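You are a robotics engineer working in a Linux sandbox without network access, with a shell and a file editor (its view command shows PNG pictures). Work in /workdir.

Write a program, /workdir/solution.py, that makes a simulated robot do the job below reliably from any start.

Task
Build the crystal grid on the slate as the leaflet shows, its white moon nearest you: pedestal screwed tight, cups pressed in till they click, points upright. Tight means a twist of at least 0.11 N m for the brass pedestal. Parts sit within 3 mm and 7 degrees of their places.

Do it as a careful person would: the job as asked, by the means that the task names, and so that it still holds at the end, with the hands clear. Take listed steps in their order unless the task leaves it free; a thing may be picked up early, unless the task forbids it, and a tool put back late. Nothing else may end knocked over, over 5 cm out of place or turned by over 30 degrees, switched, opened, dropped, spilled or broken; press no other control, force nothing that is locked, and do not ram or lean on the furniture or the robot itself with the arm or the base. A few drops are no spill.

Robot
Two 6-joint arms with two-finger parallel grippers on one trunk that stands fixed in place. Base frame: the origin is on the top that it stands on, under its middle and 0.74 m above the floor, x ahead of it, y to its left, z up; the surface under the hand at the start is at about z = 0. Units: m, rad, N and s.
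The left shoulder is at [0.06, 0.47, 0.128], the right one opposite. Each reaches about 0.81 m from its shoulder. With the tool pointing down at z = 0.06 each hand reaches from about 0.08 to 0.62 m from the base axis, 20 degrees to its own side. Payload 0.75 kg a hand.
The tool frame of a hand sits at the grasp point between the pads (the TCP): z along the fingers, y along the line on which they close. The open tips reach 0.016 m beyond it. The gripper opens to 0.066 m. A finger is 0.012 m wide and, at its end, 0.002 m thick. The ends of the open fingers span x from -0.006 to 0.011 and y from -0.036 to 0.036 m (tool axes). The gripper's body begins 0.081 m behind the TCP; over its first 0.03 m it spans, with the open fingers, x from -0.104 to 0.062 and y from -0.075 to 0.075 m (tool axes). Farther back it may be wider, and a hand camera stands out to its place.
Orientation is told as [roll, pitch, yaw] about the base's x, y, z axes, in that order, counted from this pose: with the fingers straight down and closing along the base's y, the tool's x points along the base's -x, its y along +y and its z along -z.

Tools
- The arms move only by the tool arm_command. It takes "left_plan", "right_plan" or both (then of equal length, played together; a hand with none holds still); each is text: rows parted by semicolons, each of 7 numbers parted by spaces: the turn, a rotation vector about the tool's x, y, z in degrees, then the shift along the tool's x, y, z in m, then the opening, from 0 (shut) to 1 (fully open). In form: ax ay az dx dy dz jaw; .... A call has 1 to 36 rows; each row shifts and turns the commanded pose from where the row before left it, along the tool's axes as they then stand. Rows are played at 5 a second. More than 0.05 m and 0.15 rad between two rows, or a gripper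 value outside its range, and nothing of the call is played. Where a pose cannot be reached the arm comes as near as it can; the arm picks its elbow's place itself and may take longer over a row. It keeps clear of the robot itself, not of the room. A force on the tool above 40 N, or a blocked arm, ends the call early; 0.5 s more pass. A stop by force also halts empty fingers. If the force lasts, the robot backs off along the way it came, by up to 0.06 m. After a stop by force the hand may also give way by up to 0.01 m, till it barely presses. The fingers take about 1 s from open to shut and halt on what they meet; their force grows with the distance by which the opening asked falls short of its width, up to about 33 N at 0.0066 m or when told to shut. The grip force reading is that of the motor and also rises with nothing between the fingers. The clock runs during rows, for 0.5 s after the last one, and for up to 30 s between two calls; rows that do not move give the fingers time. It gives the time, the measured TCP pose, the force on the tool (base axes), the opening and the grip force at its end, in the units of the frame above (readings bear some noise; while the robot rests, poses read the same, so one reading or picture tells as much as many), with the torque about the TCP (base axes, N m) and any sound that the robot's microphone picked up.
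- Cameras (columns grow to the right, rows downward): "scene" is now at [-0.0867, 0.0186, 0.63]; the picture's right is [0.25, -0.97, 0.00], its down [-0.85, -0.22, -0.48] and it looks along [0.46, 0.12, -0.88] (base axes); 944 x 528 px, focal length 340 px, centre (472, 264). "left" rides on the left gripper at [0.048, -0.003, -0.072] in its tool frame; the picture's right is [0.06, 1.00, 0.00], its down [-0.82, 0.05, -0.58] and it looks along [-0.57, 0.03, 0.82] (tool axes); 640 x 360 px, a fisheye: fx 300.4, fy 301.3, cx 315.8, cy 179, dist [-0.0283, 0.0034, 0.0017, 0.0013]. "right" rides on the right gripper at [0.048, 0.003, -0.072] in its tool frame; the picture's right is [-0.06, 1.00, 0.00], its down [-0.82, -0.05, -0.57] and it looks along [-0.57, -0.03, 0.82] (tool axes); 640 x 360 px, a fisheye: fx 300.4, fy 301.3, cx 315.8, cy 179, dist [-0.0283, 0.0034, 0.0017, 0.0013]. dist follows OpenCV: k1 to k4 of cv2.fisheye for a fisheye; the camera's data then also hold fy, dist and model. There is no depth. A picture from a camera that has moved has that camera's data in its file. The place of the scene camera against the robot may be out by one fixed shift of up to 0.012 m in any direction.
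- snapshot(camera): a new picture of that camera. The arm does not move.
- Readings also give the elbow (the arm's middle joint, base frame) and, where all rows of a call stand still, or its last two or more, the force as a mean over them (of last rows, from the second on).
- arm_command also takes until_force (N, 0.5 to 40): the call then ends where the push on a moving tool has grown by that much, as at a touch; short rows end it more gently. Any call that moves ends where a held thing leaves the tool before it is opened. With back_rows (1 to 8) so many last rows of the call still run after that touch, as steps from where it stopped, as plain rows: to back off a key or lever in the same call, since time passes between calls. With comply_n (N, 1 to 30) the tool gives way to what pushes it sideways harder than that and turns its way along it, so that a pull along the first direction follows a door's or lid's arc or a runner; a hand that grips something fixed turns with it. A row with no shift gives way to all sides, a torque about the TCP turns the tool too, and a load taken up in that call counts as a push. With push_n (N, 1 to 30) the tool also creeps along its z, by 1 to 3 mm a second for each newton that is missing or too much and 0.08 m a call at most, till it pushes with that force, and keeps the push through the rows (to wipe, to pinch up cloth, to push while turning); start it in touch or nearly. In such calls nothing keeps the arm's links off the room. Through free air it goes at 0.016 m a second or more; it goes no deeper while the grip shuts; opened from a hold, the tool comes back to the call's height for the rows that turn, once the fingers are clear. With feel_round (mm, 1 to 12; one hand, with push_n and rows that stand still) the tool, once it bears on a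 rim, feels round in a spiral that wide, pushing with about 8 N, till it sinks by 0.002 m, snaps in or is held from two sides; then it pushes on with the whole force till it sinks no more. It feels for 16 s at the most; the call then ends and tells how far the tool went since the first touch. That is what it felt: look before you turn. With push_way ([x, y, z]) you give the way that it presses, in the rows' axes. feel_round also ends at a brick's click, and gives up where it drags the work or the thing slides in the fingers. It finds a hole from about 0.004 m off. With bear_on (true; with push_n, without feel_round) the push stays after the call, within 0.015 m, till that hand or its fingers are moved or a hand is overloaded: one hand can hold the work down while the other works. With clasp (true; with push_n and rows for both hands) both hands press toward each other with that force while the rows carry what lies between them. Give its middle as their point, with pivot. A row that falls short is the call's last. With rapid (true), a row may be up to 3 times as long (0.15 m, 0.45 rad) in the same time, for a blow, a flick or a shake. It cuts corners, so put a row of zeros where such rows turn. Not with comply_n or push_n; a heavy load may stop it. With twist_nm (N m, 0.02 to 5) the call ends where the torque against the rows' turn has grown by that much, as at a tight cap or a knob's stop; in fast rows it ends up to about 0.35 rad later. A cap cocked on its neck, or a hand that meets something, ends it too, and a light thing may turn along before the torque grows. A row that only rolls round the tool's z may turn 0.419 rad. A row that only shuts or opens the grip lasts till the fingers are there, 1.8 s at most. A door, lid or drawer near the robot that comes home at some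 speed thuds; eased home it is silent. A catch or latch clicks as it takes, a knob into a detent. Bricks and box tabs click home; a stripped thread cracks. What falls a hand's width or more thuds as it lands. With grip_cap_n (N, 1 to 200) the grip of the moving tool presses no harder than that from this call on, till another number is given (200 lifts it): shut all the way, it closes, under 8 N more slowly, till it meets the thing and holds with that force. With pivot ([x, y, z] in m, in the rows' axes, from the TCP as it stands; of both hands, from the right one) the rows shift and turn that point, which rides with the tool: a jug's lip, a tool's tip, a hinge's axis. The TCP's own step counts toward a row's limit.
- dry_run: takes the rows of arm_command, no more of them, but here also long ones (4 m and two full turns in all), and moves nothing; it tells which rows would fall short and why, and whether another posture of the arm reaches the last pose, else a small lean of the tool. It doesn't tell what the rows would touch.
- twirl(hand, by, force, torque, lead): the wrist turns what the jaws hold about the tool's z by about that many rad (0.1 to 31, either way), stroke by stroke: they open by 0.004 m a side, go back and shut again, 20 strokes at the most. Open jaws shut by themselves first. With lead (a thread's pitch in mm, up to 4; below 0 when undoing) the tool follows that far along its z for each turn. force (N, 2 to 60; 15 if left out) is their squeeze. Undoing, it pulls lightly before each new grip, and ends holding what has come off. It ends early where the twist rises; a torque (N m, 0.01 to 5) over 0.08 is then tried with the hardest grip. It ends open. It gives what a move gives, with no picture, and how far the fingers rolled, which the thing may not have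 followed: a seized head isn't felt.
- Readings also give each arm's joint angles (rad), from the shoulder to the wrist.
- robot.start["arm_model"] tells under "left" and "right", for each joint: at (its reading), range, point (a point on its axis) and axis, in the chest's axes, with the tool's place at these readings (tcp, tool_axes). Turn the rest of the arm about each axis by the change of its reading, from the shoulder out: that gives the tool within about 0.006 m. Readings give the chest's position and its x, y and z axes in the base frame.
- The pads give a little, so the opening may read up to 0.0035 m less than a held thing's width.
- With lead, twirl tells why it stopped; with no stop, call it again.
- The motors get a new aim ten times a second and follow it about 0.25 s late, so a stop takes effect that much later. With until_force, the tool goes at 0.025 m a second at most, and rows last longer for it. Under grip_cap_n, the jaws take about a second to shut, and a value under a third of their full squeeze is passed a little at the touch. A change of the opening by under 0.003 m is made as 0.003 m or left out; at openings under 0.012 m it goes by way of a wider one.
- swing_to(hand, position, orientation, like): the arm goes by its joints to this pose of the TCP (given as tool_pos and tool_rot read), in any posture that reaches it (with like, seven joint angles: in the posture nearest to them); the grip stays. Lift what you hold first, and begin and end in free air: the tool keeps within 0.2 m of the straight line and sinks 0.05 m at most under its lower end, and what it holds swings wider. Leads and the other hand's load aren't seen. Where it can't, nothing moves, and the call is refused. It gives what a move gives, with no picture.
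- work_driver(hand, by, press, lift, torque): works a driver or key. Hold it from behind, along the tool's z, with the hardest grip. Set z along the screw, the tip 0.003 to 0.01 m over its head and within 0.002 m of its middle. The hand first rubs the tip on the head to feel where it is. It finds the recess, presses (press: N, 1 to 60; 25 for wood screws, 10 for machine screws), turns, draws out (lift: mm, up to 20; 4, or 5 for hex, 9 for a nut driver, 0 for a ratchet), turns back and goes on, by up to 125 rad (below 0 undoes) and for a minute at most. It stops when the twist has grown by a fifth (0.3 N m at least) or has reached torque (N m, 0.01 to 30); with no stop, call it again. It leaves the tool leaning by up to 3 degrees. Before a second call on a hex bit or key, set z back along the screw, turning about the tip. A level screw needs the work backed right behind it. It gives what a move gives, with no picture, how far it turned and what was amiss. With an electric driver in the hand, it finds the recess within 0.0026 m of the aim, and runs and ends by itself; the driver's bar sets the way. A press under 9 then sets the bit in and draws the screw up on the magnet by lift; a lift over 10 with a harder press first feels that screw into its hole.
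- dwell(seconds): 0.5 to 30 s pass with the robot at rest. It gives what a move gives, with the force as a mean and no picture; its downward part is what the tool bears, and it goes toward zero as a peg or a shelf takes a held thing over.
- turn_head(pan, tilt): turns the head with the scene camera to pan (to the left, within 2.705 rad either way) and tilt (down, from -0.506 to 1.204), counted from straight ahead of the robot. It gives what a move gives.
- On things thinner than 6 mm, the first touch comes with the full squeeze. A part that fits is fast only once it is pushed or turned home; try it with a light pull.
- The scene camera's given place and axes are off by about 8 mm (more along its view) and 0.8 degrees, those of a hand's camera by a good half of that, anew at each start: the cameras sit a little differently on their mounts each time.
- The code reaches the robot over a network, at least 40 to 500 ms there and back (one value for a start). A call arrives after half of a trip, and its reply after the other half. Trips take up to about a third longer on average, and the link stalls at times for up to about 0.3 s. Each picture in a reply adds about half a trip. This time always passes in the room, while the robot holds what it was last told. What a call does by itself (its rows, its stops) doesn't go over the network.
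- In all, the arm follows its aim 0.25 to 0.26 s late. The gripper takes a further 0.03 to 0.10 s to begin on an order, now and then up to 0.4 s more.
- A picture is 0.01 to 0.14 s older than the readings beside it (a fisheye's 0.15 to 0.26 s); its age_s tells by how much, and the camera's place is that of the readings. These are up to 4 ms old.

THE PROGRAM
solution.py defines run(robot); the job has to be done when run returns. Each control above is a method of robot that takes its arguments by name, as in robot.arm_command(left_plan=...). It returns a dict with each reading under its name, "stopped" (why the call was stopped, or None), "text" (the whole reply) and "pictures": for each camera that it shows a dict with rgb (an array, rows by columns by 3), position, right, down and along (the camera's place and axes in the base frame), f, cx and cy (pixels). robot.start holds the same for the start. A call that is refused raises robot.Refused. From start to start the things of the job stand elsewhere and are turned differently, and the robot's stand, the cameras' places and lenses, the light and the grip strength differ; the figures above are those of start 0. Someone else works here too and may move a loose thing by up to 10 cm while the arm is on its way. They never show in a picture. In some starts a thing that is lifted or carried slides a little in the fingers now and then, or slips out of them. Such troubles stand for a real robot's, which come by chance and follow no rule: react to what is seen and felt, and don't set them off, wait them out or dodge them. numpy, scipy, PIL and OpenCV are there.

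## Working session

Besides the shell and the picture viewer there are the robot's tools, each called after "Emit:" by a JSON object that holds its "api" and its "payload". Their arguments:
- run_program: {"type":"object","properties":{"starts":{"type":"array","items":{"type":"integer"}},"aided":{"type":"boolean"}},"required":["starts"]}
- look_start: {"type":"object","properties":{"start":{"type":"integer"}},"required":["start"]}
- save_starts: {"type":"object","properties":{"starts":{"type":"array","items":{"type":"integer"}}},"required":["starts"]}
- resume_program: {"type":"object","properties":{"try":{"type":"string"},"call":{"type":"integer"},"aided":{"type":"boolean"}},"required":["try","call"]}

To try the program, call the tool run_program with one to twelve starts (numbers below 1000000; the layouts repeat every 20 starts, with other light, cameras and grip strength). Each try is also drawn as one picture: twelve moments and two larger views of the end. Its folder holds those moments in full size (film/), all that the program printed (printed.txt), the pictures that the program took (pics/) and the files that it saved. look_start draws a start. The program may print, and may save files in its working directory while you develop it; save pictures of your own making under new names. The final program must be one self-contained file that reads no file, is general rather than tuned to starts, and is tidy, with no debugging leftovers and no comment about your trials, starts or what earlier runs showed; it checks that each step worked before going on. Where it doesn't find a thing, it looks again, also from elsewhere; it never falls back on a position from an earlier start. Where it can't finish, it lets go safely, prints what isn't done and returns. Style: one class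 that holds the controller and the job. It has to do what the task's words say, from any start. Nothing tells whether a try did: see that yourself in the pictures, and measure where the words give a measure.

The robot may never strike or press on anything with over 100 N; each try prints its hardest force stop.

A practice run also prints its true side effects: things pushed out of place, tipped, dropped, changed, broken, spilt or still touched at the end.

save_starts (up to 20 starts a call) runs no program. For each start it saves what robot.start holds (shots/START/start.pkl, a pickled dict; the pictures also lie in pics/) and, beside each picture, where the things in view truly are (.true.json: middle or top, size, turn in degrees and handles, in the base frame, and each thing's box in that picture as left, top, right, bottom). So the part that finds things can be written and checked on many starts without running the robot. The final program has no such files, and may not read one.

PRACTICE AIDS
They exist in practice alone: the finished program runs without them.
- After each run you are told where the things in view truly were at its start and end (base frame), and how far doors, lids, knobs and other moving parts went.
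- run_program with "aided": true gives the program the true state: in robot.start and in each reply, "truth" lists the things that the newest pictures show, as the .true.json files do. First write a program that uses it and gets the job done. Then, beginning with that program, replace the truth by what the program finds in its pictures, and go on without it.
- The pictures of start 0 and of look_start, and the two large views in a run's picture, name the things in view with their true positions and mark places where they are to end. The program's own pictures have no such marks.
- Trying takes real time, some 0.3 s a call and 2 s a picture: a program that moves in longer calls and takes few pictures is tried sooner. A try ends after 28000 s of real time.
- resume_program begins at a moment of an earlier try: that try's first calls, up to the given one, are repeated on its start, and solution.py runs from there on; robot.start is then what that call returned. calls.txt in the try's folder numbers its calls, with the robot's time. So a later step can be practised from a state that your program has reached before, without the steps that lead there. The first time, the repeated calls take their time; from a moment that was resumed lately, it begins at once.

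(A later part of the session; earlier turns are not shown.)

View /workdir/dev/m1.jpg

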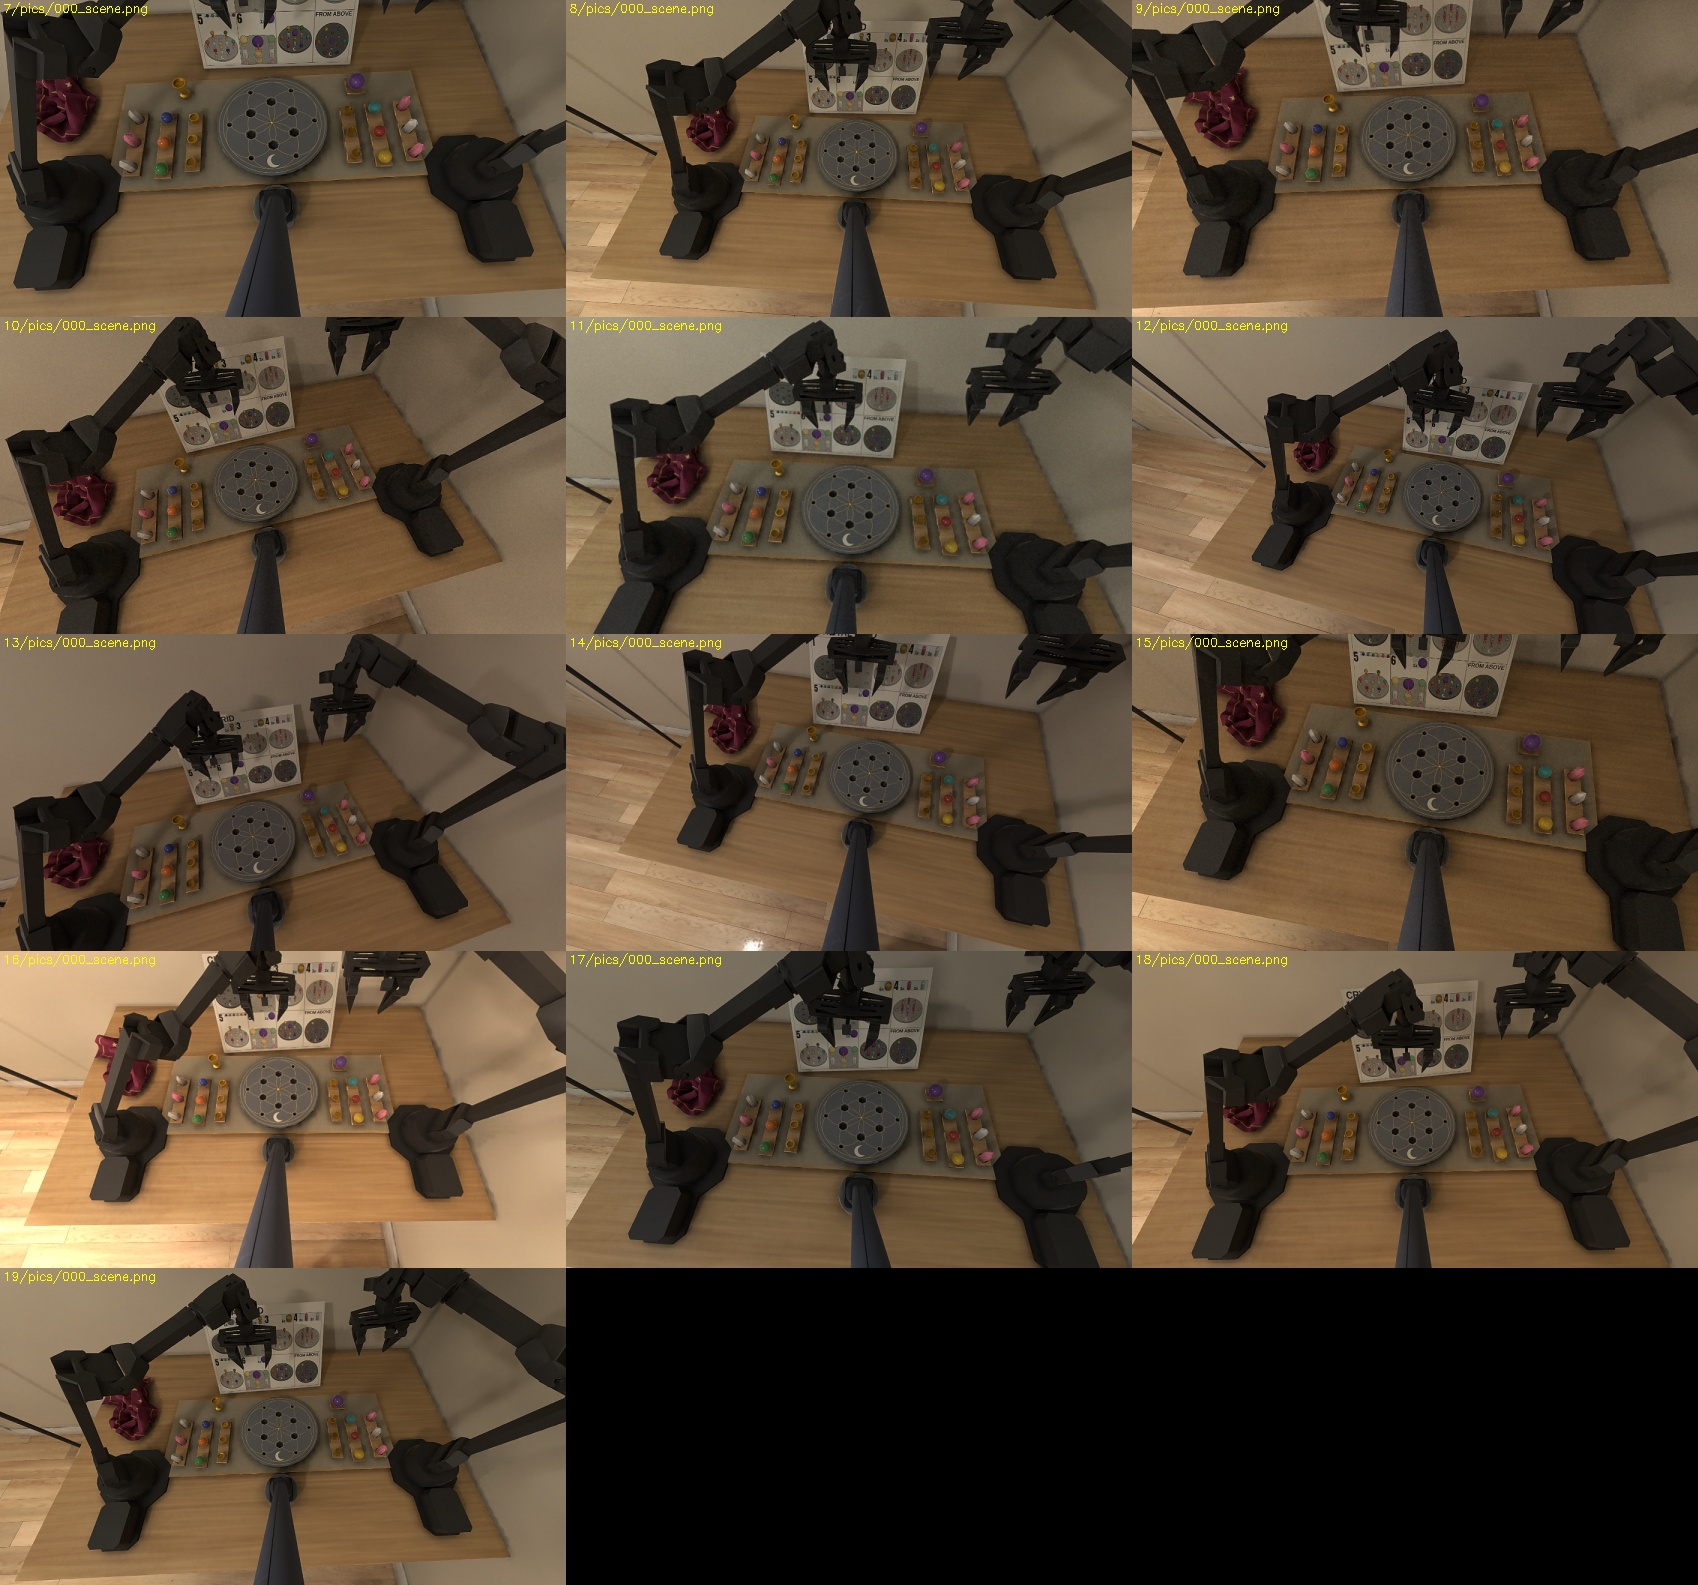

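```bash
cd /workdir && cat > dev/base0.py <<'E'
import numpy as np, cv2, pickle, time
from scipy.spatial.transform import Rotation as Rot
DOWN=np.diag([-1.,1.,-1.])
def rpy(r): return Rot.from_euler('xyz',r).as_matrix()@DOWN
class X:
    def __init__(s,robot):
        s.r=robot; s.last=dict(robot.start); s.log=[]; s.jaw={'left':1,'right':1}
    def call(s,name,**k):
        t=time.time()
        o=getattr(s.r,name)(**k); s.last.update(o)
        s.log.append((name,k,o))
        print('>>',name,{a:(b if len(str(b))<80 else str(b)[:80]) for a,b in k.items()},'pics',list(o.get('pictures',{})),'stopped',o.get('stopped'),'%.1fs'%(time.time()-t))
        return o
    def pose(s,h): return np.array(s.last[h+'_tool_pos']),rpy(s.last[h+'_tool_rot'])
    def rel(s,h,dp,dR,R0,step=0.03,extra=0,**k):
        rv=Rot.from_matrix(dR).as_rotvec()
        n=int(max(1,np.ceil(np.linalg.norm(dp)/step),np.ceil(np.linalg.norm(rv)/0.14)))
        rows=[];R=R0
        for i in range(n):
            d=R.T@dp/n
            rows.append(list(np.degrees(rv/n))+list(d)+[s.jaw[h]]); R=R@Rot.from_rotvec(rv/n).as_matrix()
        rows+=[[0]*6+[s.jaw[h]]]*extra
        return s.call('arm_command',**{h+'_plan':'; '.join(' '.join('%.5f'%v for v in r) for r in rows)},**k)
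    def go(s,h,p,r,**k):
        p0,R0=s.pose(h)
        o=s.rel(h,np.array(p)-p0,R0.T@rpy(r),R0,**k)
        print('   want',p,r,'got',o[h+'_tool_pos'],o[h+'_tool_rot'],o[h+'_force'],o['clock'])
        return o
    def snap(s,c): return s.call('snapshot',camera=c)
    def save(s): pickle.dump(s.log,open('log.pkl','wb'))
E
cat dev/base0.py > solution.py; cat >> solution.py <<'E'
def run(robot):
    x=X(robot)
    print([a for a in dir(robot) if not a.startswith('_')])
    try:
        o=x.go('left',[0.25,0.25,0.2],[0,0,0]); print(o['text'])
        o=x.rel('left',np.zeros(3),np.eye(3),np.eye(3)); print(o['text'])
        o=x.rel('left',np.zeros(3),np.eye(3),np.eye(3),extra=3); print(o['text'])
        o=x.call('turn_head',pan=0,tilt=1.0); print(o['text'])
        o=x.snap('scene'); print(o['text'])
        for y in (0.13,0.0,-0.12):
            x.go('left',[0.33,y,0.2],[0,-0.35,0]); x.snap('left')
            x.go('left',[0.31,y,0.11],[0,-0.35,0]); x.snap('left')
        x.go('left',[0.22,0,0.15],[0,0,0]); x.snap('left')
        x.go('left',[0.2,0,0.07],[0,0,0]); x.snap('left')
        x.go('left',[0.2,0.1,0.12],[0,0,0])
        x.go('left',[0.29,0.23,0.1],[0,0,0]); x.snap('left')
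        x.go('left',[0.16,0.2,0.1],[0,0,0]); x.snap('left')
        x.go('left',[0.16,0.32,0.11],[0,0,0]); x.snap('left')
    finally: x.save()
E
```

```text
(no output)
```

Emit:
{"api": "run_program", "payload": {"starts": [0], "aided": true}}

```text
start 0: the program ran to its end; ended at 30 s after 28 calls; force stops 0; side effects: none; picture: runs/002_start0/film.png
truly, at the start (base frame, m): amethyst ball middle [0.323, -0.23, 0.036], turned 90.0 degrees; red stone ball middle [0.176, -0.265, 0.03], turned 90.0 degrees; milky quartz point middle [0.118, 0.34, 0.039], turned 98.0 degrees; orange stone ball middle [0.176, 0.265, 0.03], turned 90.0 degrees; pink calcite point middle [0.183, 0.34, 0.039], turned 115.0 degrees; yellow stone ball middle [0.108, -0.265, 0.03], turned 90.0 degrees; milky quartz point middle [0.248, 0.34, 0.039], turned 132.0 degrees; green stone ball middle [0.108, 0.265, 0.03], turned 90.0 degrees; pink calcite point middle [0.118, -0.34, 0.039], turned 149.0 degrees; teal stone ball middle [0.244, -0.265, 0.03], turned 90.0 degrees; milky quartz point middle [0.183, -0.34, 0.039], turned 166.0 degrees; blue stone ball middle [0.244, 0.265, 0.03], turned 90.0 degrees; pink calcite point middle [0.248, -0.34, 0.039], turned -177.0 degrees; brass pedestal middle [0.323, 0.23, 0.037], turned 90.0 degrees; brass cup middle [0.118, 0.195, 0.025], turned 90.0 degrees; brass cup middle [0.178, 0.195, 0.025], turned 90.0 degrees
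truly, at the end (base frame, m): amethyst ball middle [0.323, -0.23, 0.036], turned 90.0 degrees; red stone ball middle [0.176, -0.265, 0.03], turned 90.0 degrees; milky quartz point middle [0.118, 0.34, 0.039], turned 98.0 degrees; orange stone ball middle [0.176, 0.265, 0.03], turned 90.0 degrees; pink calcite point middle [0.183, 0.34, 0.039], turned 115.0 degrees; yellow stone ball middle [0.108, -0.265, 0.03], turned 90.0 degrees; milky quartz point middle [0.248, 0.34, 0.039], turned 132.0 degrees; green stone ball middle [0.108, 0.265, 0.03], turned 90.0 degrees; pink calcite point middle [0.118, -0.34, 0.039], turned 149.0 degrees; teal stone ball middle [0.244, -0.265, 0.03], turned 90.0 degrees; milky quartz point middle [0.183, -0.34, 0.039], turned 166.0 degrees; blue stone ball middle [0.244, 0.265, 0.03], turned 90.0 degrees; pink calcite point middle [0.248, -0.34, 0.039], turned -177.0 degrees; brass pedestal middle [0.323, 0.23, 0.037], turned 90.0 degrees; brass cup middle [0.118, 0.195, 0.025], turned 90.0 degrees; brass cup middle [0.178, 0.195, 0.025], turned 90.0 degrees
t {'camera': 'left'} pics ['left'] stopped None 1.3s
>> arm_command {'left_plan': '0.08536 -0.05681 -0.08116 -0.00836 -0.01915 -0.01402 1.00000; 0.08536 -0.05681 -'} pics [] stopped None 1.2s
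   want [0.33, -0.12, 0.2] [0, -0.35, 0] got [0.3209, -0.0618, 0.1607] [-0.009, -0.351, 0.003] [-0.4, 4.6, 1.3] 16.0
>> snapshot {'camera': 'left'} pics ['left'] stopped None 1.2s
>> arm_command {'left_plan': '-0.15221 0.01934 0.05373 0.00928 -0.01926 0.01477 1.00000; -0.15221 0.01934 0.05'} pics [] stopped None 1.1s
   want [0.31, -0.12, 0.11] [0, -0.35, 0] got [0.3192, -0.0631, 0.1574] [-0.003, -0.349, -0.002] [-0.6, 2.5, 0.1] 17.4
>> snapshot {'camera': 'left'} pics ['left'] stopped None 1.3s
>> arm_command {'left_plan': '-0.04753 4.99901 -0.03586 0.02397 0.01571 -0.00680 1.00000; -0.04753 4.99901 -0.'} pics [] stopped None 1.5s
   want [0.22, 0, 0.15] [0, 0, 0] got [0.223, -0.0028, 0.1418] [0.011, -0.014, -0.005] [3.4, -8.4, 1.6] 19.5
>> snapshot {'camera': 'left'} pics ['left'] stopped None 1.2s
>> arm_command {'left_plan': '0.20941 0.26790 -0.09402 0.00801 0.00063 0.02383 1.00000; 0.20941 0.26790 -0.094'} pics [] stopped None 1.4s
   want [0.2, 0, 0.07] [0, 0, 0] got [0.1989, -0.0008, 0.0767] [-0.015, 0.0, -0.004] [1.1, -3.9, 2.1] 21.2
>> snapshot {'camera': 'left'} pics ['left'] stopped None 1.2s
>> arm_command {'left_plan': '-0.21486 -0.00043 -0.05729 -0.00017 0.02504 -0.01120 1.00000; -0.21486 -0.00043 '} pics [] stopped None 1.4s
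   want [0.2, 0.1, 0.12] [0, 0, 0] got [0.1964, 0.0996, 0.1175] [-0.002, 0.009, 0.004] [1.0, -5.0, -0.2] 23.1
>> arm_command {'left_plan': '-0.01927 -0.08591 0.03828 -0.01571 0.02168 0.00273 1.00000; -0.01927 -0.08591 0.'} pics [] stopped None 2.0s
   want [0.29, 0.23, 0.1] [0, 0, 0] got [0.2896, 0.2292, 0.1013] [-0.002, 0.007, 0.005] [2.8, -3.7, -0.2] 25.1
>> snapshot {'camera': 'left'} pics ['left'] stopped None 1.2s
>> arm_command {'left_plan': '-0.02312 -0.08016 0.05738 0.02595 -0.00571 0.00045 1.00000; -0.02312 -0.08016 0.'} pics [] stopped None 1.7s
   want [0.16, 0.2, 0.1] [0, 0, 0] got [0.1625, 0.2018, 0.0995] [-0.002, -0.011, -0.005] [2.7, -4.1, 0.3] 27.3
>> snapshot {'camera': 'left'} pics ['left'] stopped None 1.1s
>> arm_command {'left_plan': '-0.02904 0.15749 -0.07178 0.00074 0.02954 -0.00269 1.00000; -0.02904 0.15749 -0.'} pics [] stopped None 1.4s
   want [0.16, 0.32, 0.11] [0, 0, 0] got [0.1575, 0.3173, 0.1126] [-0.008, -0.008, 0.0] [0.8, -2.7, 1.2] 29.3
>> snapshot {'camera': 'left'} pics ['left'] stopped None 1.4s
```

```bash
cd /workdir; ls runs/002_start0 runs/002_start0/*/ | head -80; head -130 runs/002_start0/printed.txt | cut -c1-200 | grep -v '^right\|^chest'; head runs/002_start0/calls.txt | cut -c1-200
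```

```text
runs/002_start0:
calls.txt
film
film.png
log.pkl
pics
printed.txt
solution.py

runs/002_start0/film/:
00_0s.png
01_6s.png
02_6s.png
03_6s.png
04_12s.png
05_12s.png
06_18s.png
07_18s.png
08_23s.png
09_29s.png
10_29s.png
11_30s.png

runs/002_start0/pics/:
000_left.json
000_left.png
000_right.json
000_right.png
000_scene.json
000_scene.png
006_scene.json
006_scene.png
008_left.json
008_left.png
010_left.json
010_left.png
013_left.json
013_left.png
015_left.json
015_left.png
017_left.json
017_left.png
019_left.json
019_left.png
022_left.json
022_left.png
024_left.json
024_left.png
028_left.json
028_left.png
030_left.json
030_left.png
033_left.json
033_left.png
['Refused', 'start']
>> arm_command {'left_plan': '0.15072 -0.09258 -0.05111 0.00477 0.02852 0.00297 1.00000; 0.15072 -0.09258 -0.0'} pics [] stopped None 2.3s
   want [0.25, 0.25, 0.2] [0, 0, 0] got [0.2493, 0.2476, 0.201] [-0.005, 0.0, 0.003] [2.2, -2.6, 1.1] 2.3
clock: 2.3
left_tool_pos: [0.2493, 0.2476, 0.201]
left_tool_rot: [-0.005, 0.0, 0.003]
left_force: [2.2, -2.6, 1.1]
left_ft_torque: [0.0, 0.05, 0.08]
left_width: 0.0659
left_grasp_force: 0.1
left_joint angles: [0.862, -0.218, 0.0, 1.899, 0.003, 1.457, 0.864]
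left_elbow: [0.0559, 0.4751, 0.434]
left joints allow a turn about the tool's z of: [3.84, -2.094]
head pan, tilt: [0.25, 1.073]
>> arm_command {'left_plan': '0.00000 0.00000 0.00000 0.00000 0.00000 0.00000 1.00000'} pics [] stopped None 0.8s
clock: 3.2
left_tool_pos: [0.249, 0.2483, 0.2004]
left_tool_rot: [-0.005, 0.001, 0.003]
left_force: [1.5, -3.3, 1.4]
left_mean force: [2.24, -3.75, 1.79]
left_ft_torque: [0.01, 0.04, 0.05]
left_width: 0.0659
left_grasp_force: 0.1
left_joint angles: [0.862, -0.22, 0.0, 1.902, 0.003, 1.456, 0.864]
left_elbow: [0.0549, 0.475, 0.4342]
left joints allow a turn about the tool's z of: [3.84, -2.094]
head pan, tilt: [0.25, 1.073]
>> arm_command {'left_plan': '0.00000 0.00000 0.00000 0.00000 0.00000 0.00000 1.00000; 0.00000 0.00000 0.00000'} pics [] stopped None 1.3s
clock: 4.8
left_tool_pos: [0.249, 0.2485, 0.2003]
left_tool_rot: [-0.003, 0.001, 0.003]
left_force: [2.4, -3.5, 1.3]
left_mean force: [2.3, -3.7, 1.42]
left_ft_torque: [0.01, 0.06, 0.04]
left_width: 0.0659
left_grasp_force: 0.1
left_joint angles: [0.862, -0.22, 0.0, 1.904, 0.003, 1.456, 0.864]
left_elbow: [0.0549, 0.476, 0.4339]
left joints allow a turn about the tool's z of: [3.84, -2.094]
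head pan, tilt: [0.25, 1.073]
>> turn_head {'pan': 0, 'tilt': 1.0} pics [] stopped None 1.1s
clock: 6.2
left_tool_pos: [0.2489, 0.2487, 0.2002]
left_tool_rot: [-0.003, 0.001, 0.003]
left_force: [2.0, -3.2, 1.6]
left_ft_torque: [-0.01, 0.07, 0.04]
left_width: 0.0659
left_grasp_force: 0.0
left_joint angles: [0.862, -0.22, 0.0, 1.904, 0.003, 1.456, 0.864]
left_elbow: [0.0549, 0.476, 0.4339]
head pan, tilt: [0.002, 1.0]
>> snapshot {'camera': 'scene'} pics ['scene'] stopped None 1.4s
taken
>> arm_command {'left_plan': '-0.02802 -4.02211 0.04006 -0.01615 -0.02379 0.00010 1.00000; -0.02802 -4.02211 0'} pics [] stopped None 1.8s
   want [0.33, 0.13, 0.2] [0, -0.35, 0] got [0.3291, 0.1356, 0.1994] [0.003, -0.342, -0.005] [-2.3, 4.6, -1.3] 8.4
>> snapshot {'camera': 'left'} pics ['left'] stopped None 1.3s
>> arm_command {'left_plan': '0.01868 -0.11449 -0.06755 0.01199 -0.00148 0.01945 1.00000; 0.01868 -0.11449 -0.'} pics [] stopped None 1.1s
   want [0.31, 0.13, 0.11] [0, -0.35, 0] got [0.3149, 0.1257, 0.1165] [-0.016, -0.363, 0.012] [1.2, 0.0, 1.4] 10.2
>> snapshot {'camera': 'left'} pics ['left'] stopped None 1.2s
>> arm_command {'left_plan': '-0.11279 0.12500 0.10639 -0.00706 -0.02117 -0.01187 1.00000; -0.11279 0.12500 0.'} pics [] stopped None 1.4s
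   want [0.33, 0.0, 0.2] [0, -0.35, 0] got [0.328, 0.0022, 0.1929] [0.016, -0.345, -0.002] [-3.0, 8.1, -3.0] 12.5
>> snapshot {'camera': 'left'} pics ['left'] stopped None 1.4s
>> arm_command {'left_plan': '0.29257 -0.09520 -0.03668 0.01499 -0.00113 0.02396 1.00000; 0.29257 -0.09520 -0.'} pics [] stopped None 1.3s
   want [0.31, 0.0, 0.11] [0, -0.35, 0] got [0.3117, -0.0039, 0.1052] [0.012, -0.344, -0.009] [2.9, -5.2, 0.7] 14.1
>> snapshot {'camera': 'left'} pics ['left'] stopped None 1.3s
>> arm_command {'left_plan': '0.08536 -0.05681 -0.08116 -0.00836 -0.01915 -0.01402 1.00000; 0.08536 -0.05681 -'} pics [] stopped None 1.2s
   want [0.33, -0.12, 0.2] [0, -0.35, 0] got [0.3209, -0.0618, 0.1607] [-0.009, -0.351, 0.003] [-0.4, 4.6, 1.3] 16.0
>> snapshot {'camera': 'left'} pics ['left'] stopped None 1.2s
>> arm_command {'left_plan': '-0.15221 0.01934 0.05373 0.00928 -0.01926 0.01477 1.00000; -0.15221 0.01934 0.05'} pics [] stopped None 1.1s
   want [0.31, -0.12, 0.11] [0, -0.35, 0] got [0.3192, -0.0631, 0.1574] [-0.003, -0.349, -0.002] [-0.6, 2.5, 0.1] 17.4
>> snapshot {'camera': 'left'} pics ['left'] stopped None 1.3s
>> arm_command {'left_plan': '-0.04753 4.99901 -0.03586 0.02397 0.01571 -0.00680 1.00000; -0.04753 4.99901 -0.'} pics [] stopped None 1.5s
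   want [0.22, 0, 0.15] [0, 0, 0] got [0.223, -0.0028, 0.1418] [0.011, -0.014, -0.005] [3.4, -8.4, 1.6] 19.5
>> snapshot {'camera': 'left'} pics ['left'] stopped None 1.2s
>> arm_command {'left_plan': '0.20941 0.26790 -0.09402 0.00801 0.00063 0.02383 1.00000; 0.20941 0.26790 -0.094'} pics [] stopped None 1.4s
   want [0.2, 0, 0.07] [0, 0, 0] got [0.1989, -0.0008, 0.0767] [-0.015, 0.0, -0.004] [1.1, -3.9, 2.1] 21.2
>> snapshot {'camera': 'left'} pics ['left'] stopped None 1.2s
>> arm_command {'left_plan': '-0.21486 -0.00043 -0.05729 -0.00017 0.02504 -0.01120 1.00000; -0.21486 -0.00043 '} pics [] stopped None 1.4s
   want [0.2, 0.1, 0.12] [0, 0, 0] got [0.1964, 0.0996, 0.1175] [-0.002, 0.009, 0.004] [1.0, -5.0, -0.2] 23.1
>> arm_command {'left_plan': '-0.01927 -0.08591 0.03828 -0.01571 0.02168 0.00273 1.00000; -0.01927 -0.08591 0.'} pics [] stopped None 2.0s
   want [0.29, 0.23, 0.1] [0, 0, 0] got [0.2896, 0.2292, 0.1013] [-0.002, 0.007, 0.005] [2.8, -3.7, -0.2] 25.1
>> snapshot {'camera': 'left'} pics ['left'] stopped None 1.2s
>> arm_command {'left_plan': '-0.02312 -0.08016 0.05738 0.02595 -0.00571 0.00045 1.00000; -0.02312 -0.08016 0.'} pics [] stopped None 1.7s
   want [0.16, 0.2, 0.1] [0, 0, 0] got [0.1625, 0.2018, 0.0995] [-0.002, -0.011, -0.005] [2.7, -4.1, 0.3] 27.3
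>> snapshot {'camera': 'left'} pics ['left'] stopped None 1.1s
>> arm_command {'left_plan': '-0.02904 0.15749 -0.07178 0.00074 0.02954 -0.00269 1.00000; -0.02904 0.15749 -0.'} pics [] stopped None 1.4s
   want [0.16, 0.32, 0.11] [0, 0, 0] got [0.1575, 0.3173, 0.1126] [-0.008, -0.008, 0.0] [0.8, -2.7, 1.2] 29.3
>> snapshot {'camera': 'left'} pics ['left'] stopped None 1.4s
1 2.3 s arm_command
2 3.2 s arm_command
3 4.8 s arm_command
4 6.2 s turn_head
5 6.5 s snapshot
6 8.4 s arm_command
7 8.6 s snapshot
8 10.2 s arm_command
9 10.4 s snapshot
10 12.5 s arm_command
```

View /workdir/runs/002_start0/film.png

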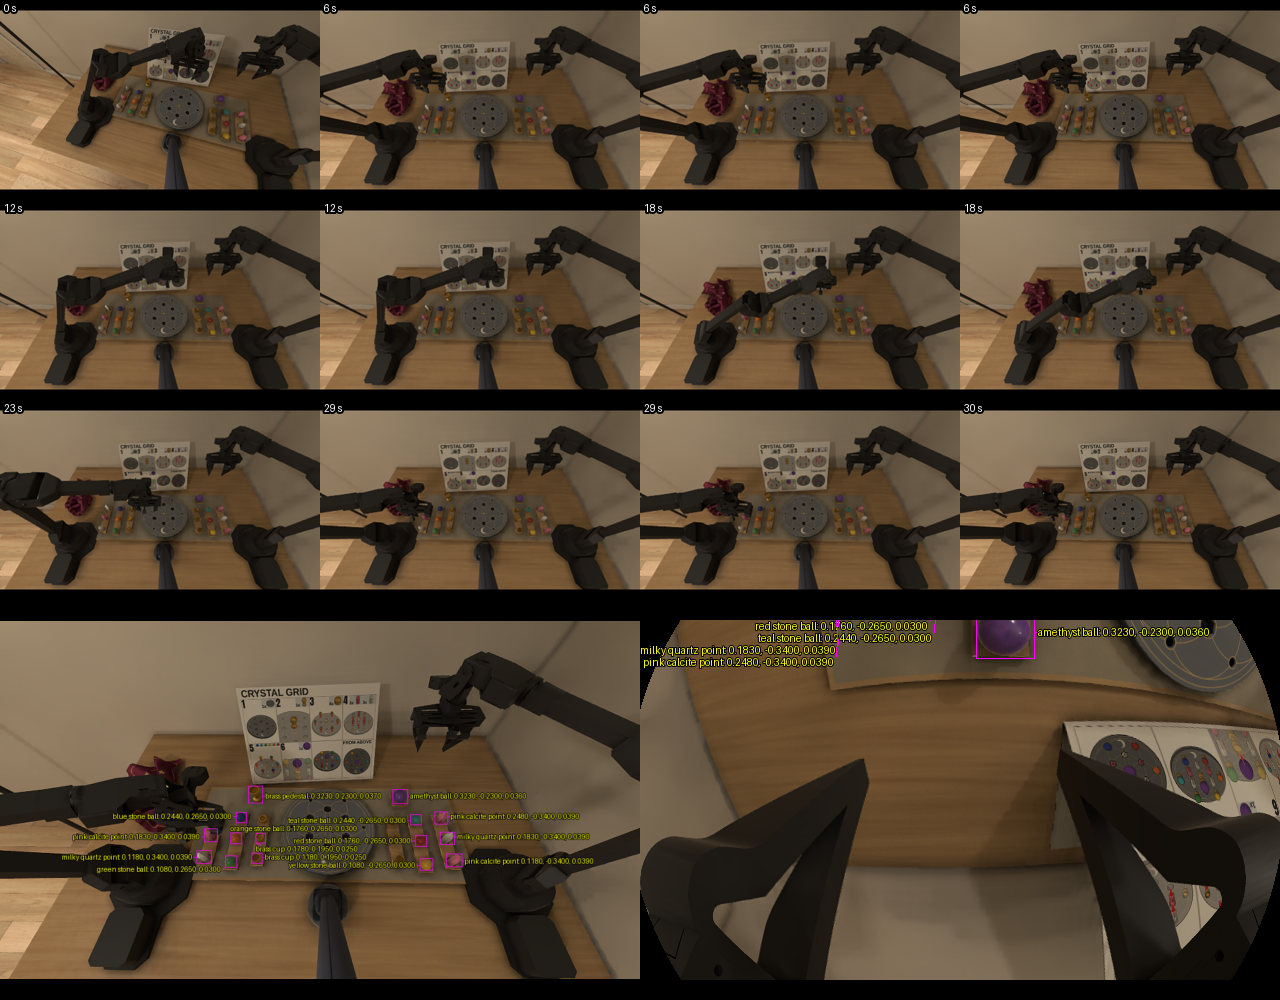

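```bash
cd /workdir && cat > dev/mont.py <<'E'
import cv2,sys,numpy as np
def mont(ims,cols):
    h=max(i.shape[0] for i in ims); w=max(i.shape[1] for i in ims)
    rows=(len(ims)+cols-1)//cols
    o=np.zeros((rows*h,cols*w,3),np.uint8)
    for k,i in enumerate(ims):
        if i.ndim==2: i=np.dstack([i]*3)
        o[k//cols*h:k//cols*h+i.shape[0],k%cols*w:k%cols*w+i.shape[1]]=i
    return o
if __name__=='__main__':
    out=sys.argv[1]; cols=int(sys.argv[2]); sc=float(sys.argv[3])
    ims=[]
    for f in sys.argv[4:]:
        i=cv2.resize(cv2.imread(f),None,fx=sc,fy=sc,interpolation=cv2.INTER_AREA if sc<1 else cv2.INTER_CUBIC)
        if 'left' in f or 'right' in f: i=i[::-1,::-1].copy()
        cv2.putText(i,'/'.join(f.split('/')[-3:]),(3,12),0,0.4,(0,255,255),1)
        ims.append(i)
    cv2.imwrite(out,mont(ims,cols))
E
python3 dev/mont.py dev/m1.jpg 2 1.4 runs/002_start0/pics/0{08,10,13,15,17,19}_left.png
```

```text
(no output)
```

View /workdir/dev/m1.jpg

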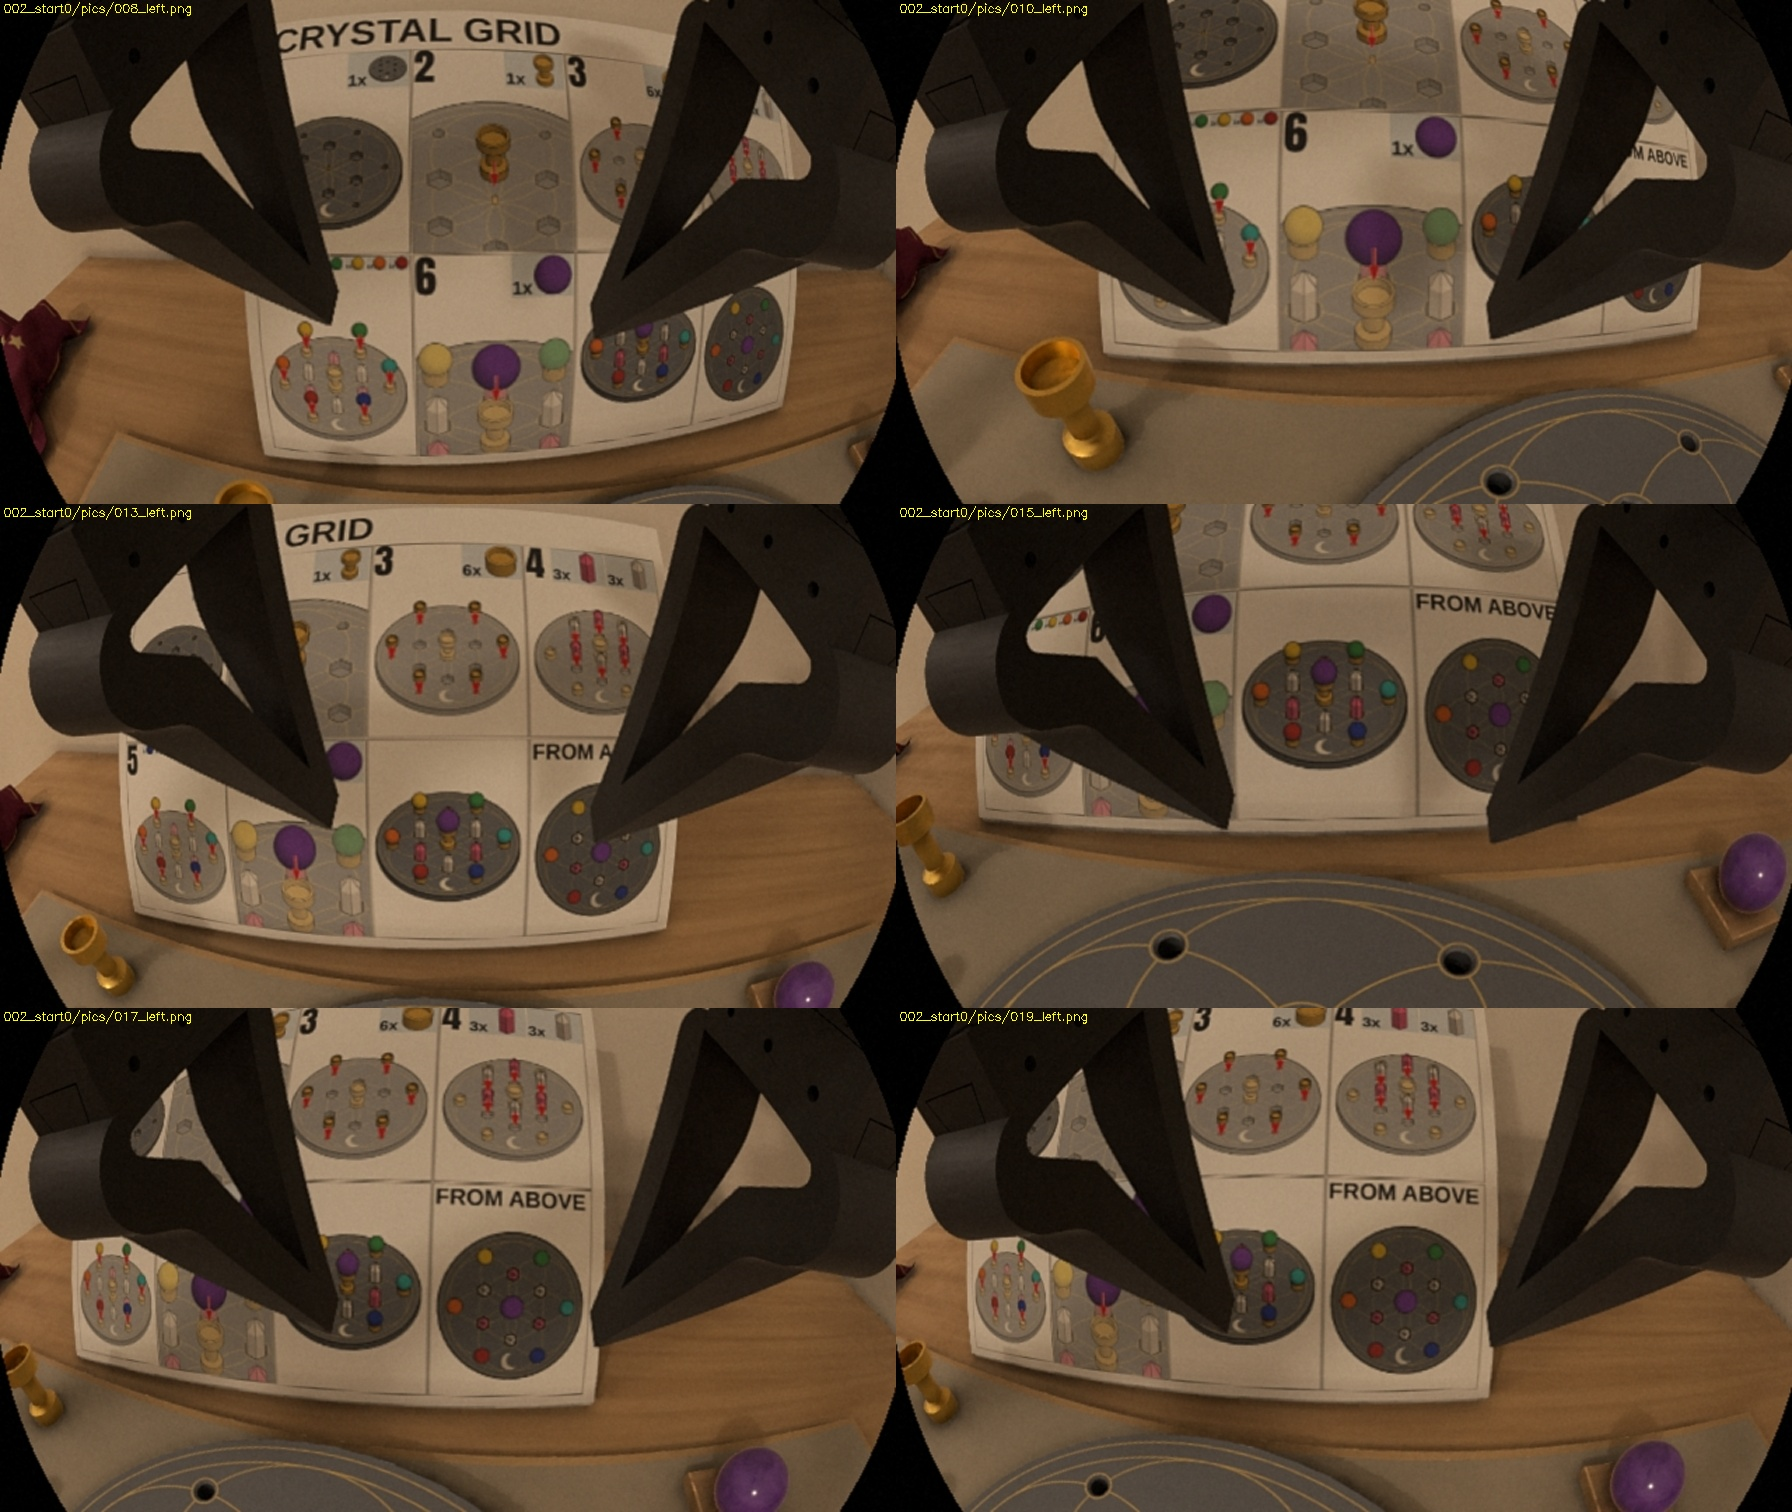

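```bash
cd /workdir && python3 dev/mont.py dev/m1.jpg 2 1.5 runs/002_start0/pics/0{22,24,28,30,33}_left.png; python3 - <<'E'
import pickle
L=pickle.load(open('runs/002_start0/log.pkl','rb'))
seen={}
for n,k,o in L:
    for t in o.get('truth',[]) or []:
        seen[(t['name'],str(t.get('centre')))]=t
print(L[0][2].keys())
for k in seen: print(k)
print(L[-1][2]['truth'][:2])
E
```

```text
dict_keys(['stopped', 'text', 'clock', 'left_tool_pos', 'left_tool_rot', 'left_force', 'left_ft_torque', 'left_width', 'left_grasp_force', 'left_joint angles', 'left_elbow', 'right_tool_pos', 'right_tool_rot', 'right_force', 'right_ft_torque', 'right_width', 'right_grasp_force', 'right_joint angles', 'right_elbow', "left joints allow a turn about the tool's z of", 'chest position', 'chest axes', 'head pan, tilt', 'truth', 'pictures'])
('amethyst ball', '[0.323, -0.23, 0.036]')
('red stone ball', '[0.176, -0.265, 0.03]')
('milky quartz point', '[0.118, 0.34, 0.039]')
('orange stone ball', '[0.176, 0.265, 0.03]')
('pink calcite point', '[0.183, 0.34, 0.039]')
('yellow stone ball', '[0.108, -0.265, 0.03]')
('milky quartz point', '[0.248, 0.34, 0.039]')
('green stone ball', '[0.108, 0.265, 0.03]')
('pink calcite point', '[0.118, -0.34, 0.039]')
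('teal stone ball', '[0.244, -0.265, 0.03]')
('milky quartz point', '[0.183, -0.34, 0.039]')
('blue stone ball', '[0.244, 0.265, 0.03]')
('pink calcite point', '[0.248, -0.34, 0.039]')
('brass pedestal', '[0.323, 0.23, 0.037]')
('brass cup', '[0.118, 0.195, 0.025]')
('brass cup', '[0.178, 0.195, 0.025]')
[{'name': 'amethyst ball', 'centre': [0.323, -0.23, 0.036], 'size': [0.044, 0.044, 0.044], 'yaw': 90.0, 'tilt': 0, 'foot_top_z': [0.014, 0.058]}, {'name': 'red stone ball', 'centre': [0.176, -0.265, 0.03], 'size': [0.03, 0.03, 0.03], 'yaw': 90.0, 'tilt': 0, 'foot_top_z': [0.015, 0.045]}]
```

View /workdir/dev/m1.jpg

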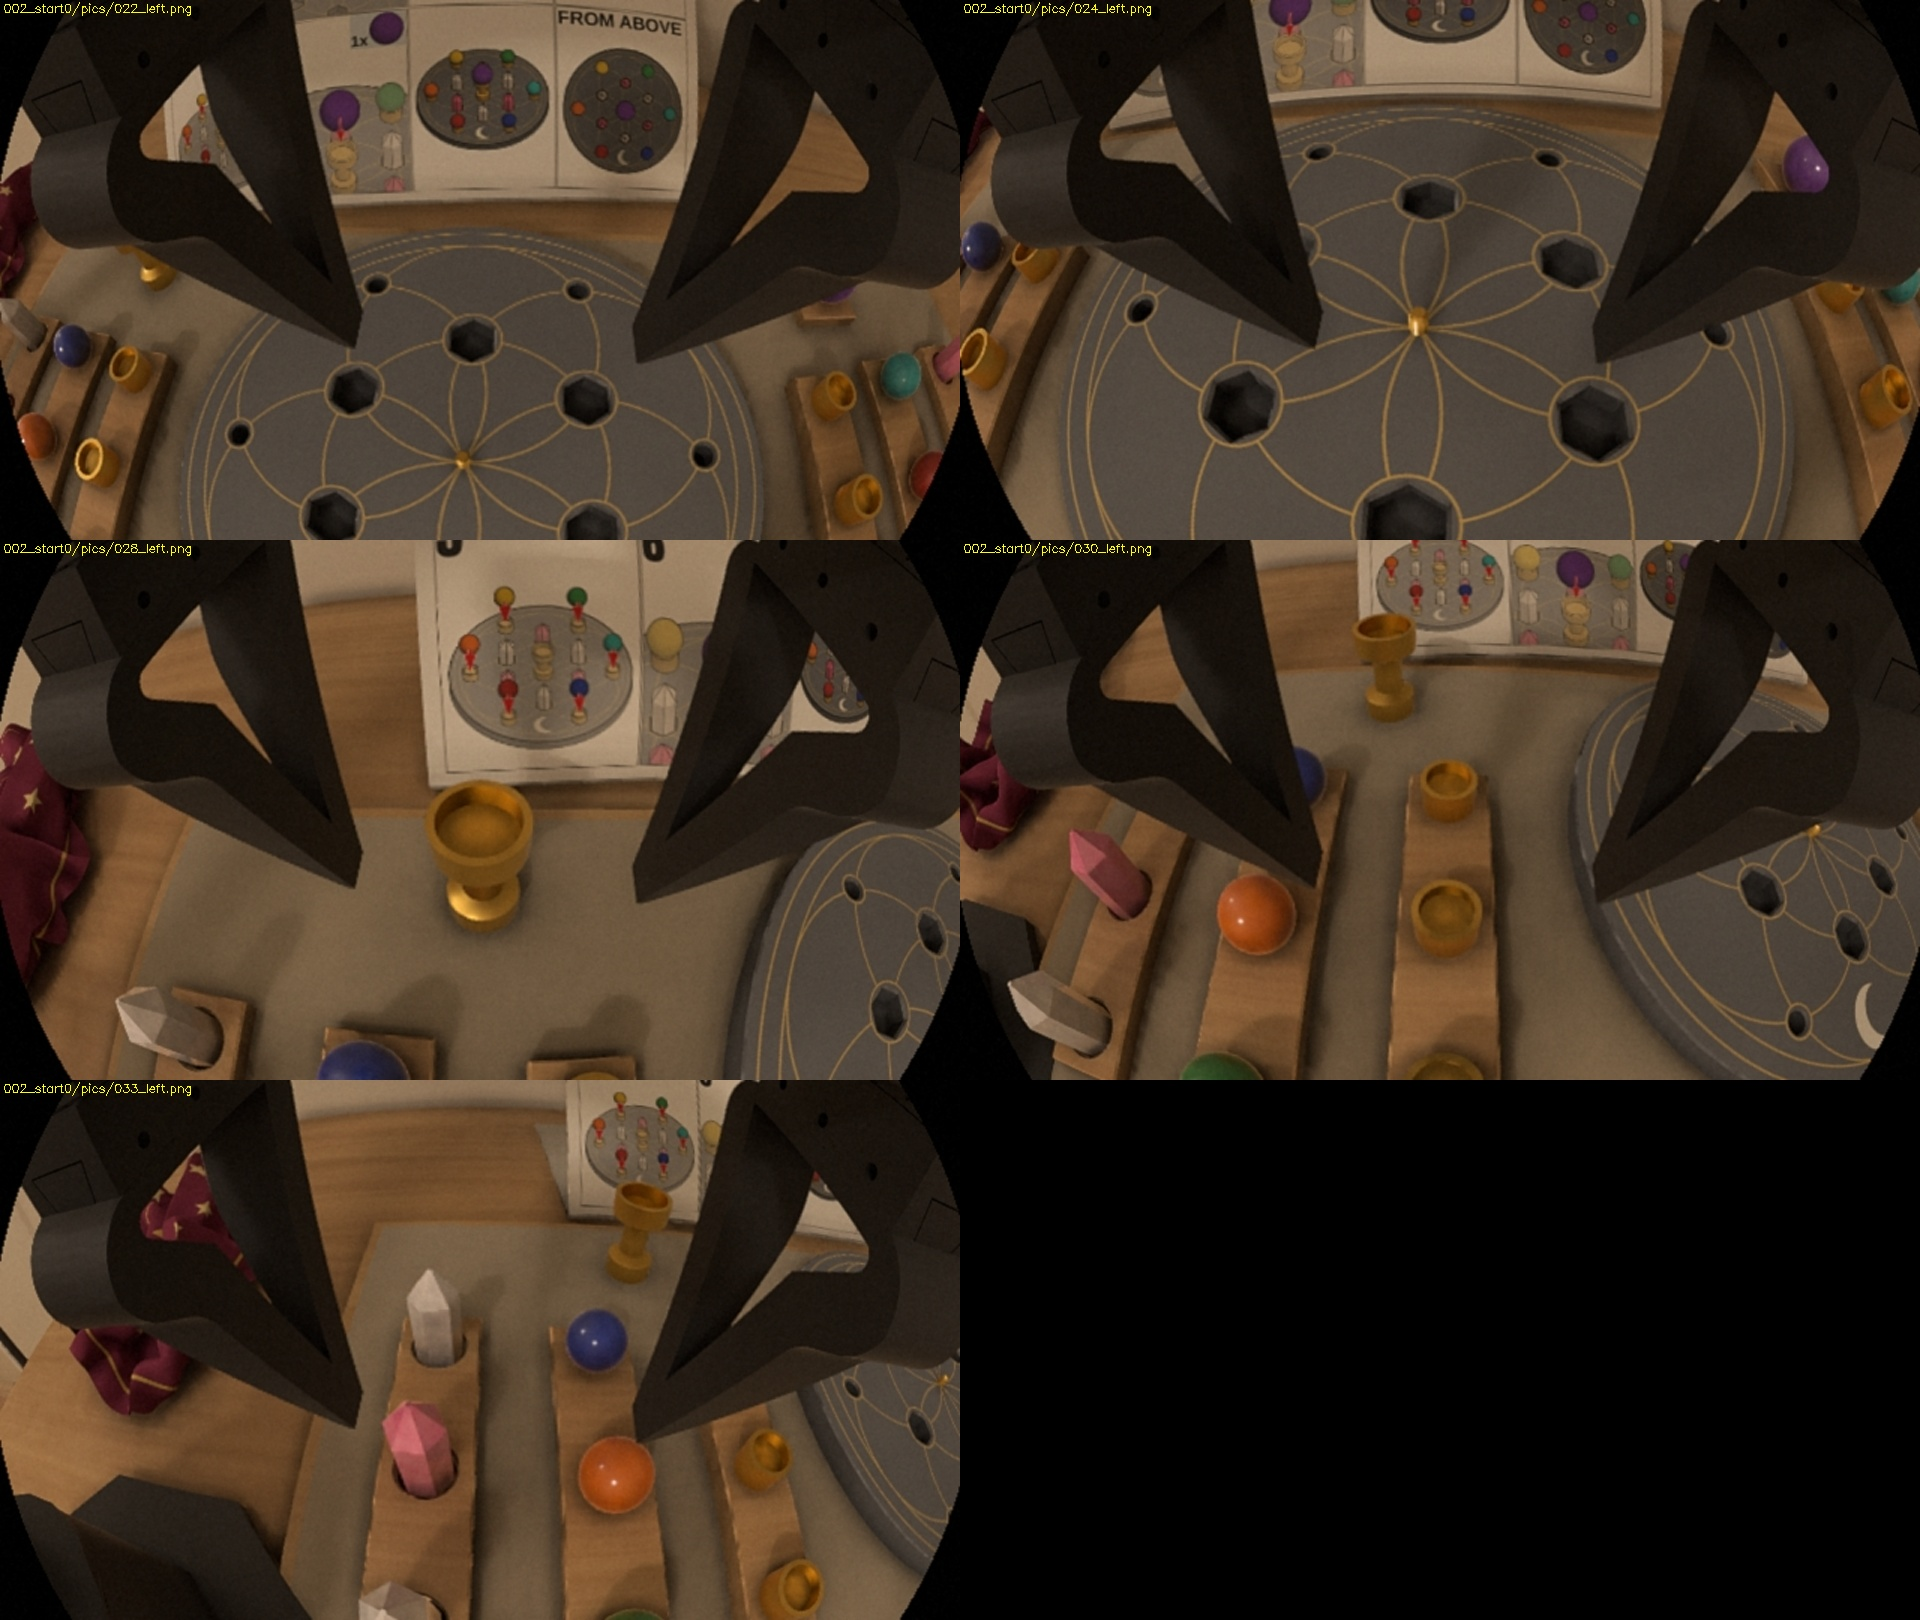

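```bash
cd /workdir && cat > dev/v0.py <<'E'
import numpy as np, cv2, pickle
from scipy.spatial.transform import Rotation as Rot
def camT(p):
    T=np.eye(4); R=np.array([p['right'],p['down'],p['along']]).T
    u,_,v=np.linalg.svd(R); T[:3,:3]=u@v; T[:3,3]=p['position']; return T
def proj(p,P):
    if 'dist' not in p: return P[...,:2]/P[...,2:]*p['f']+[p['cx']-.5,p['cy']-.5]
    r=np.hypot(P[...,0],P[...,1])+1e-12; t=np.arctan2(r,P[...,2]); k=p['dist']; t2=t*t
    s=t*(1+t2*(k[0]+t2*(k[1]+t2*(k[2]+t2*k[3]))))/r
    return np.stack([p['f']*s*P[...,0]+p['cx'],p['fy']*s*P[...,1]+p['cy']],-1)
def rect(p,T,c,z,half,res):
    g=np.arange(-half,half+res/2,res); X,Y=np.meshgrid(c[0]-g,c[1]-g,indexing='ij')
    P=(np.stack([X,Y,X*0+z],-1)-T[:3,3])@T[:3,:3]
    uv=proj(p,P).astype(np.float32)
    return cv2.remap(p['rgb'],uv[...,0],uv[...,1],cv2.INTER_CUBIC)
E
python3 - <<'E'
import sys; sys.path.insert(0,'dev')
from v0 import *; from mont import mont
L=pickle.load(open('runs/002_start0/log.pkl','rb'))
P=[list(o['pictures'].values())[0] for n,k,o in L if o['pictures']]
a=pickle.load(open('shots/6/start.pkl','rb'))['pictures']['scene']
ims=[rect(p,camT(p),(0.21,0),0.025,0.17,0.0004)[...,::-1] for p in (a,P[7])]
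cv2.imwrite('dev/m1.jpg',mont(ims,2))
ims=[]
for s in range(12):
    a=pickle.load(open(f'shots/{s}/start.pkl','rb'))['pictures']['right']
    i=a['rgb'][100:220,170:480,::-1].copy(); i=cv2.resize(i,None,fx=1.5,fy=1.5); i[60,::4]=255; i[::4,80]=255; i[::4,380]=255
    ims.append(i)
cv2.imwrite('dev/m2.jpg',mont(ims,3))
E
```

```text
(no output)
```

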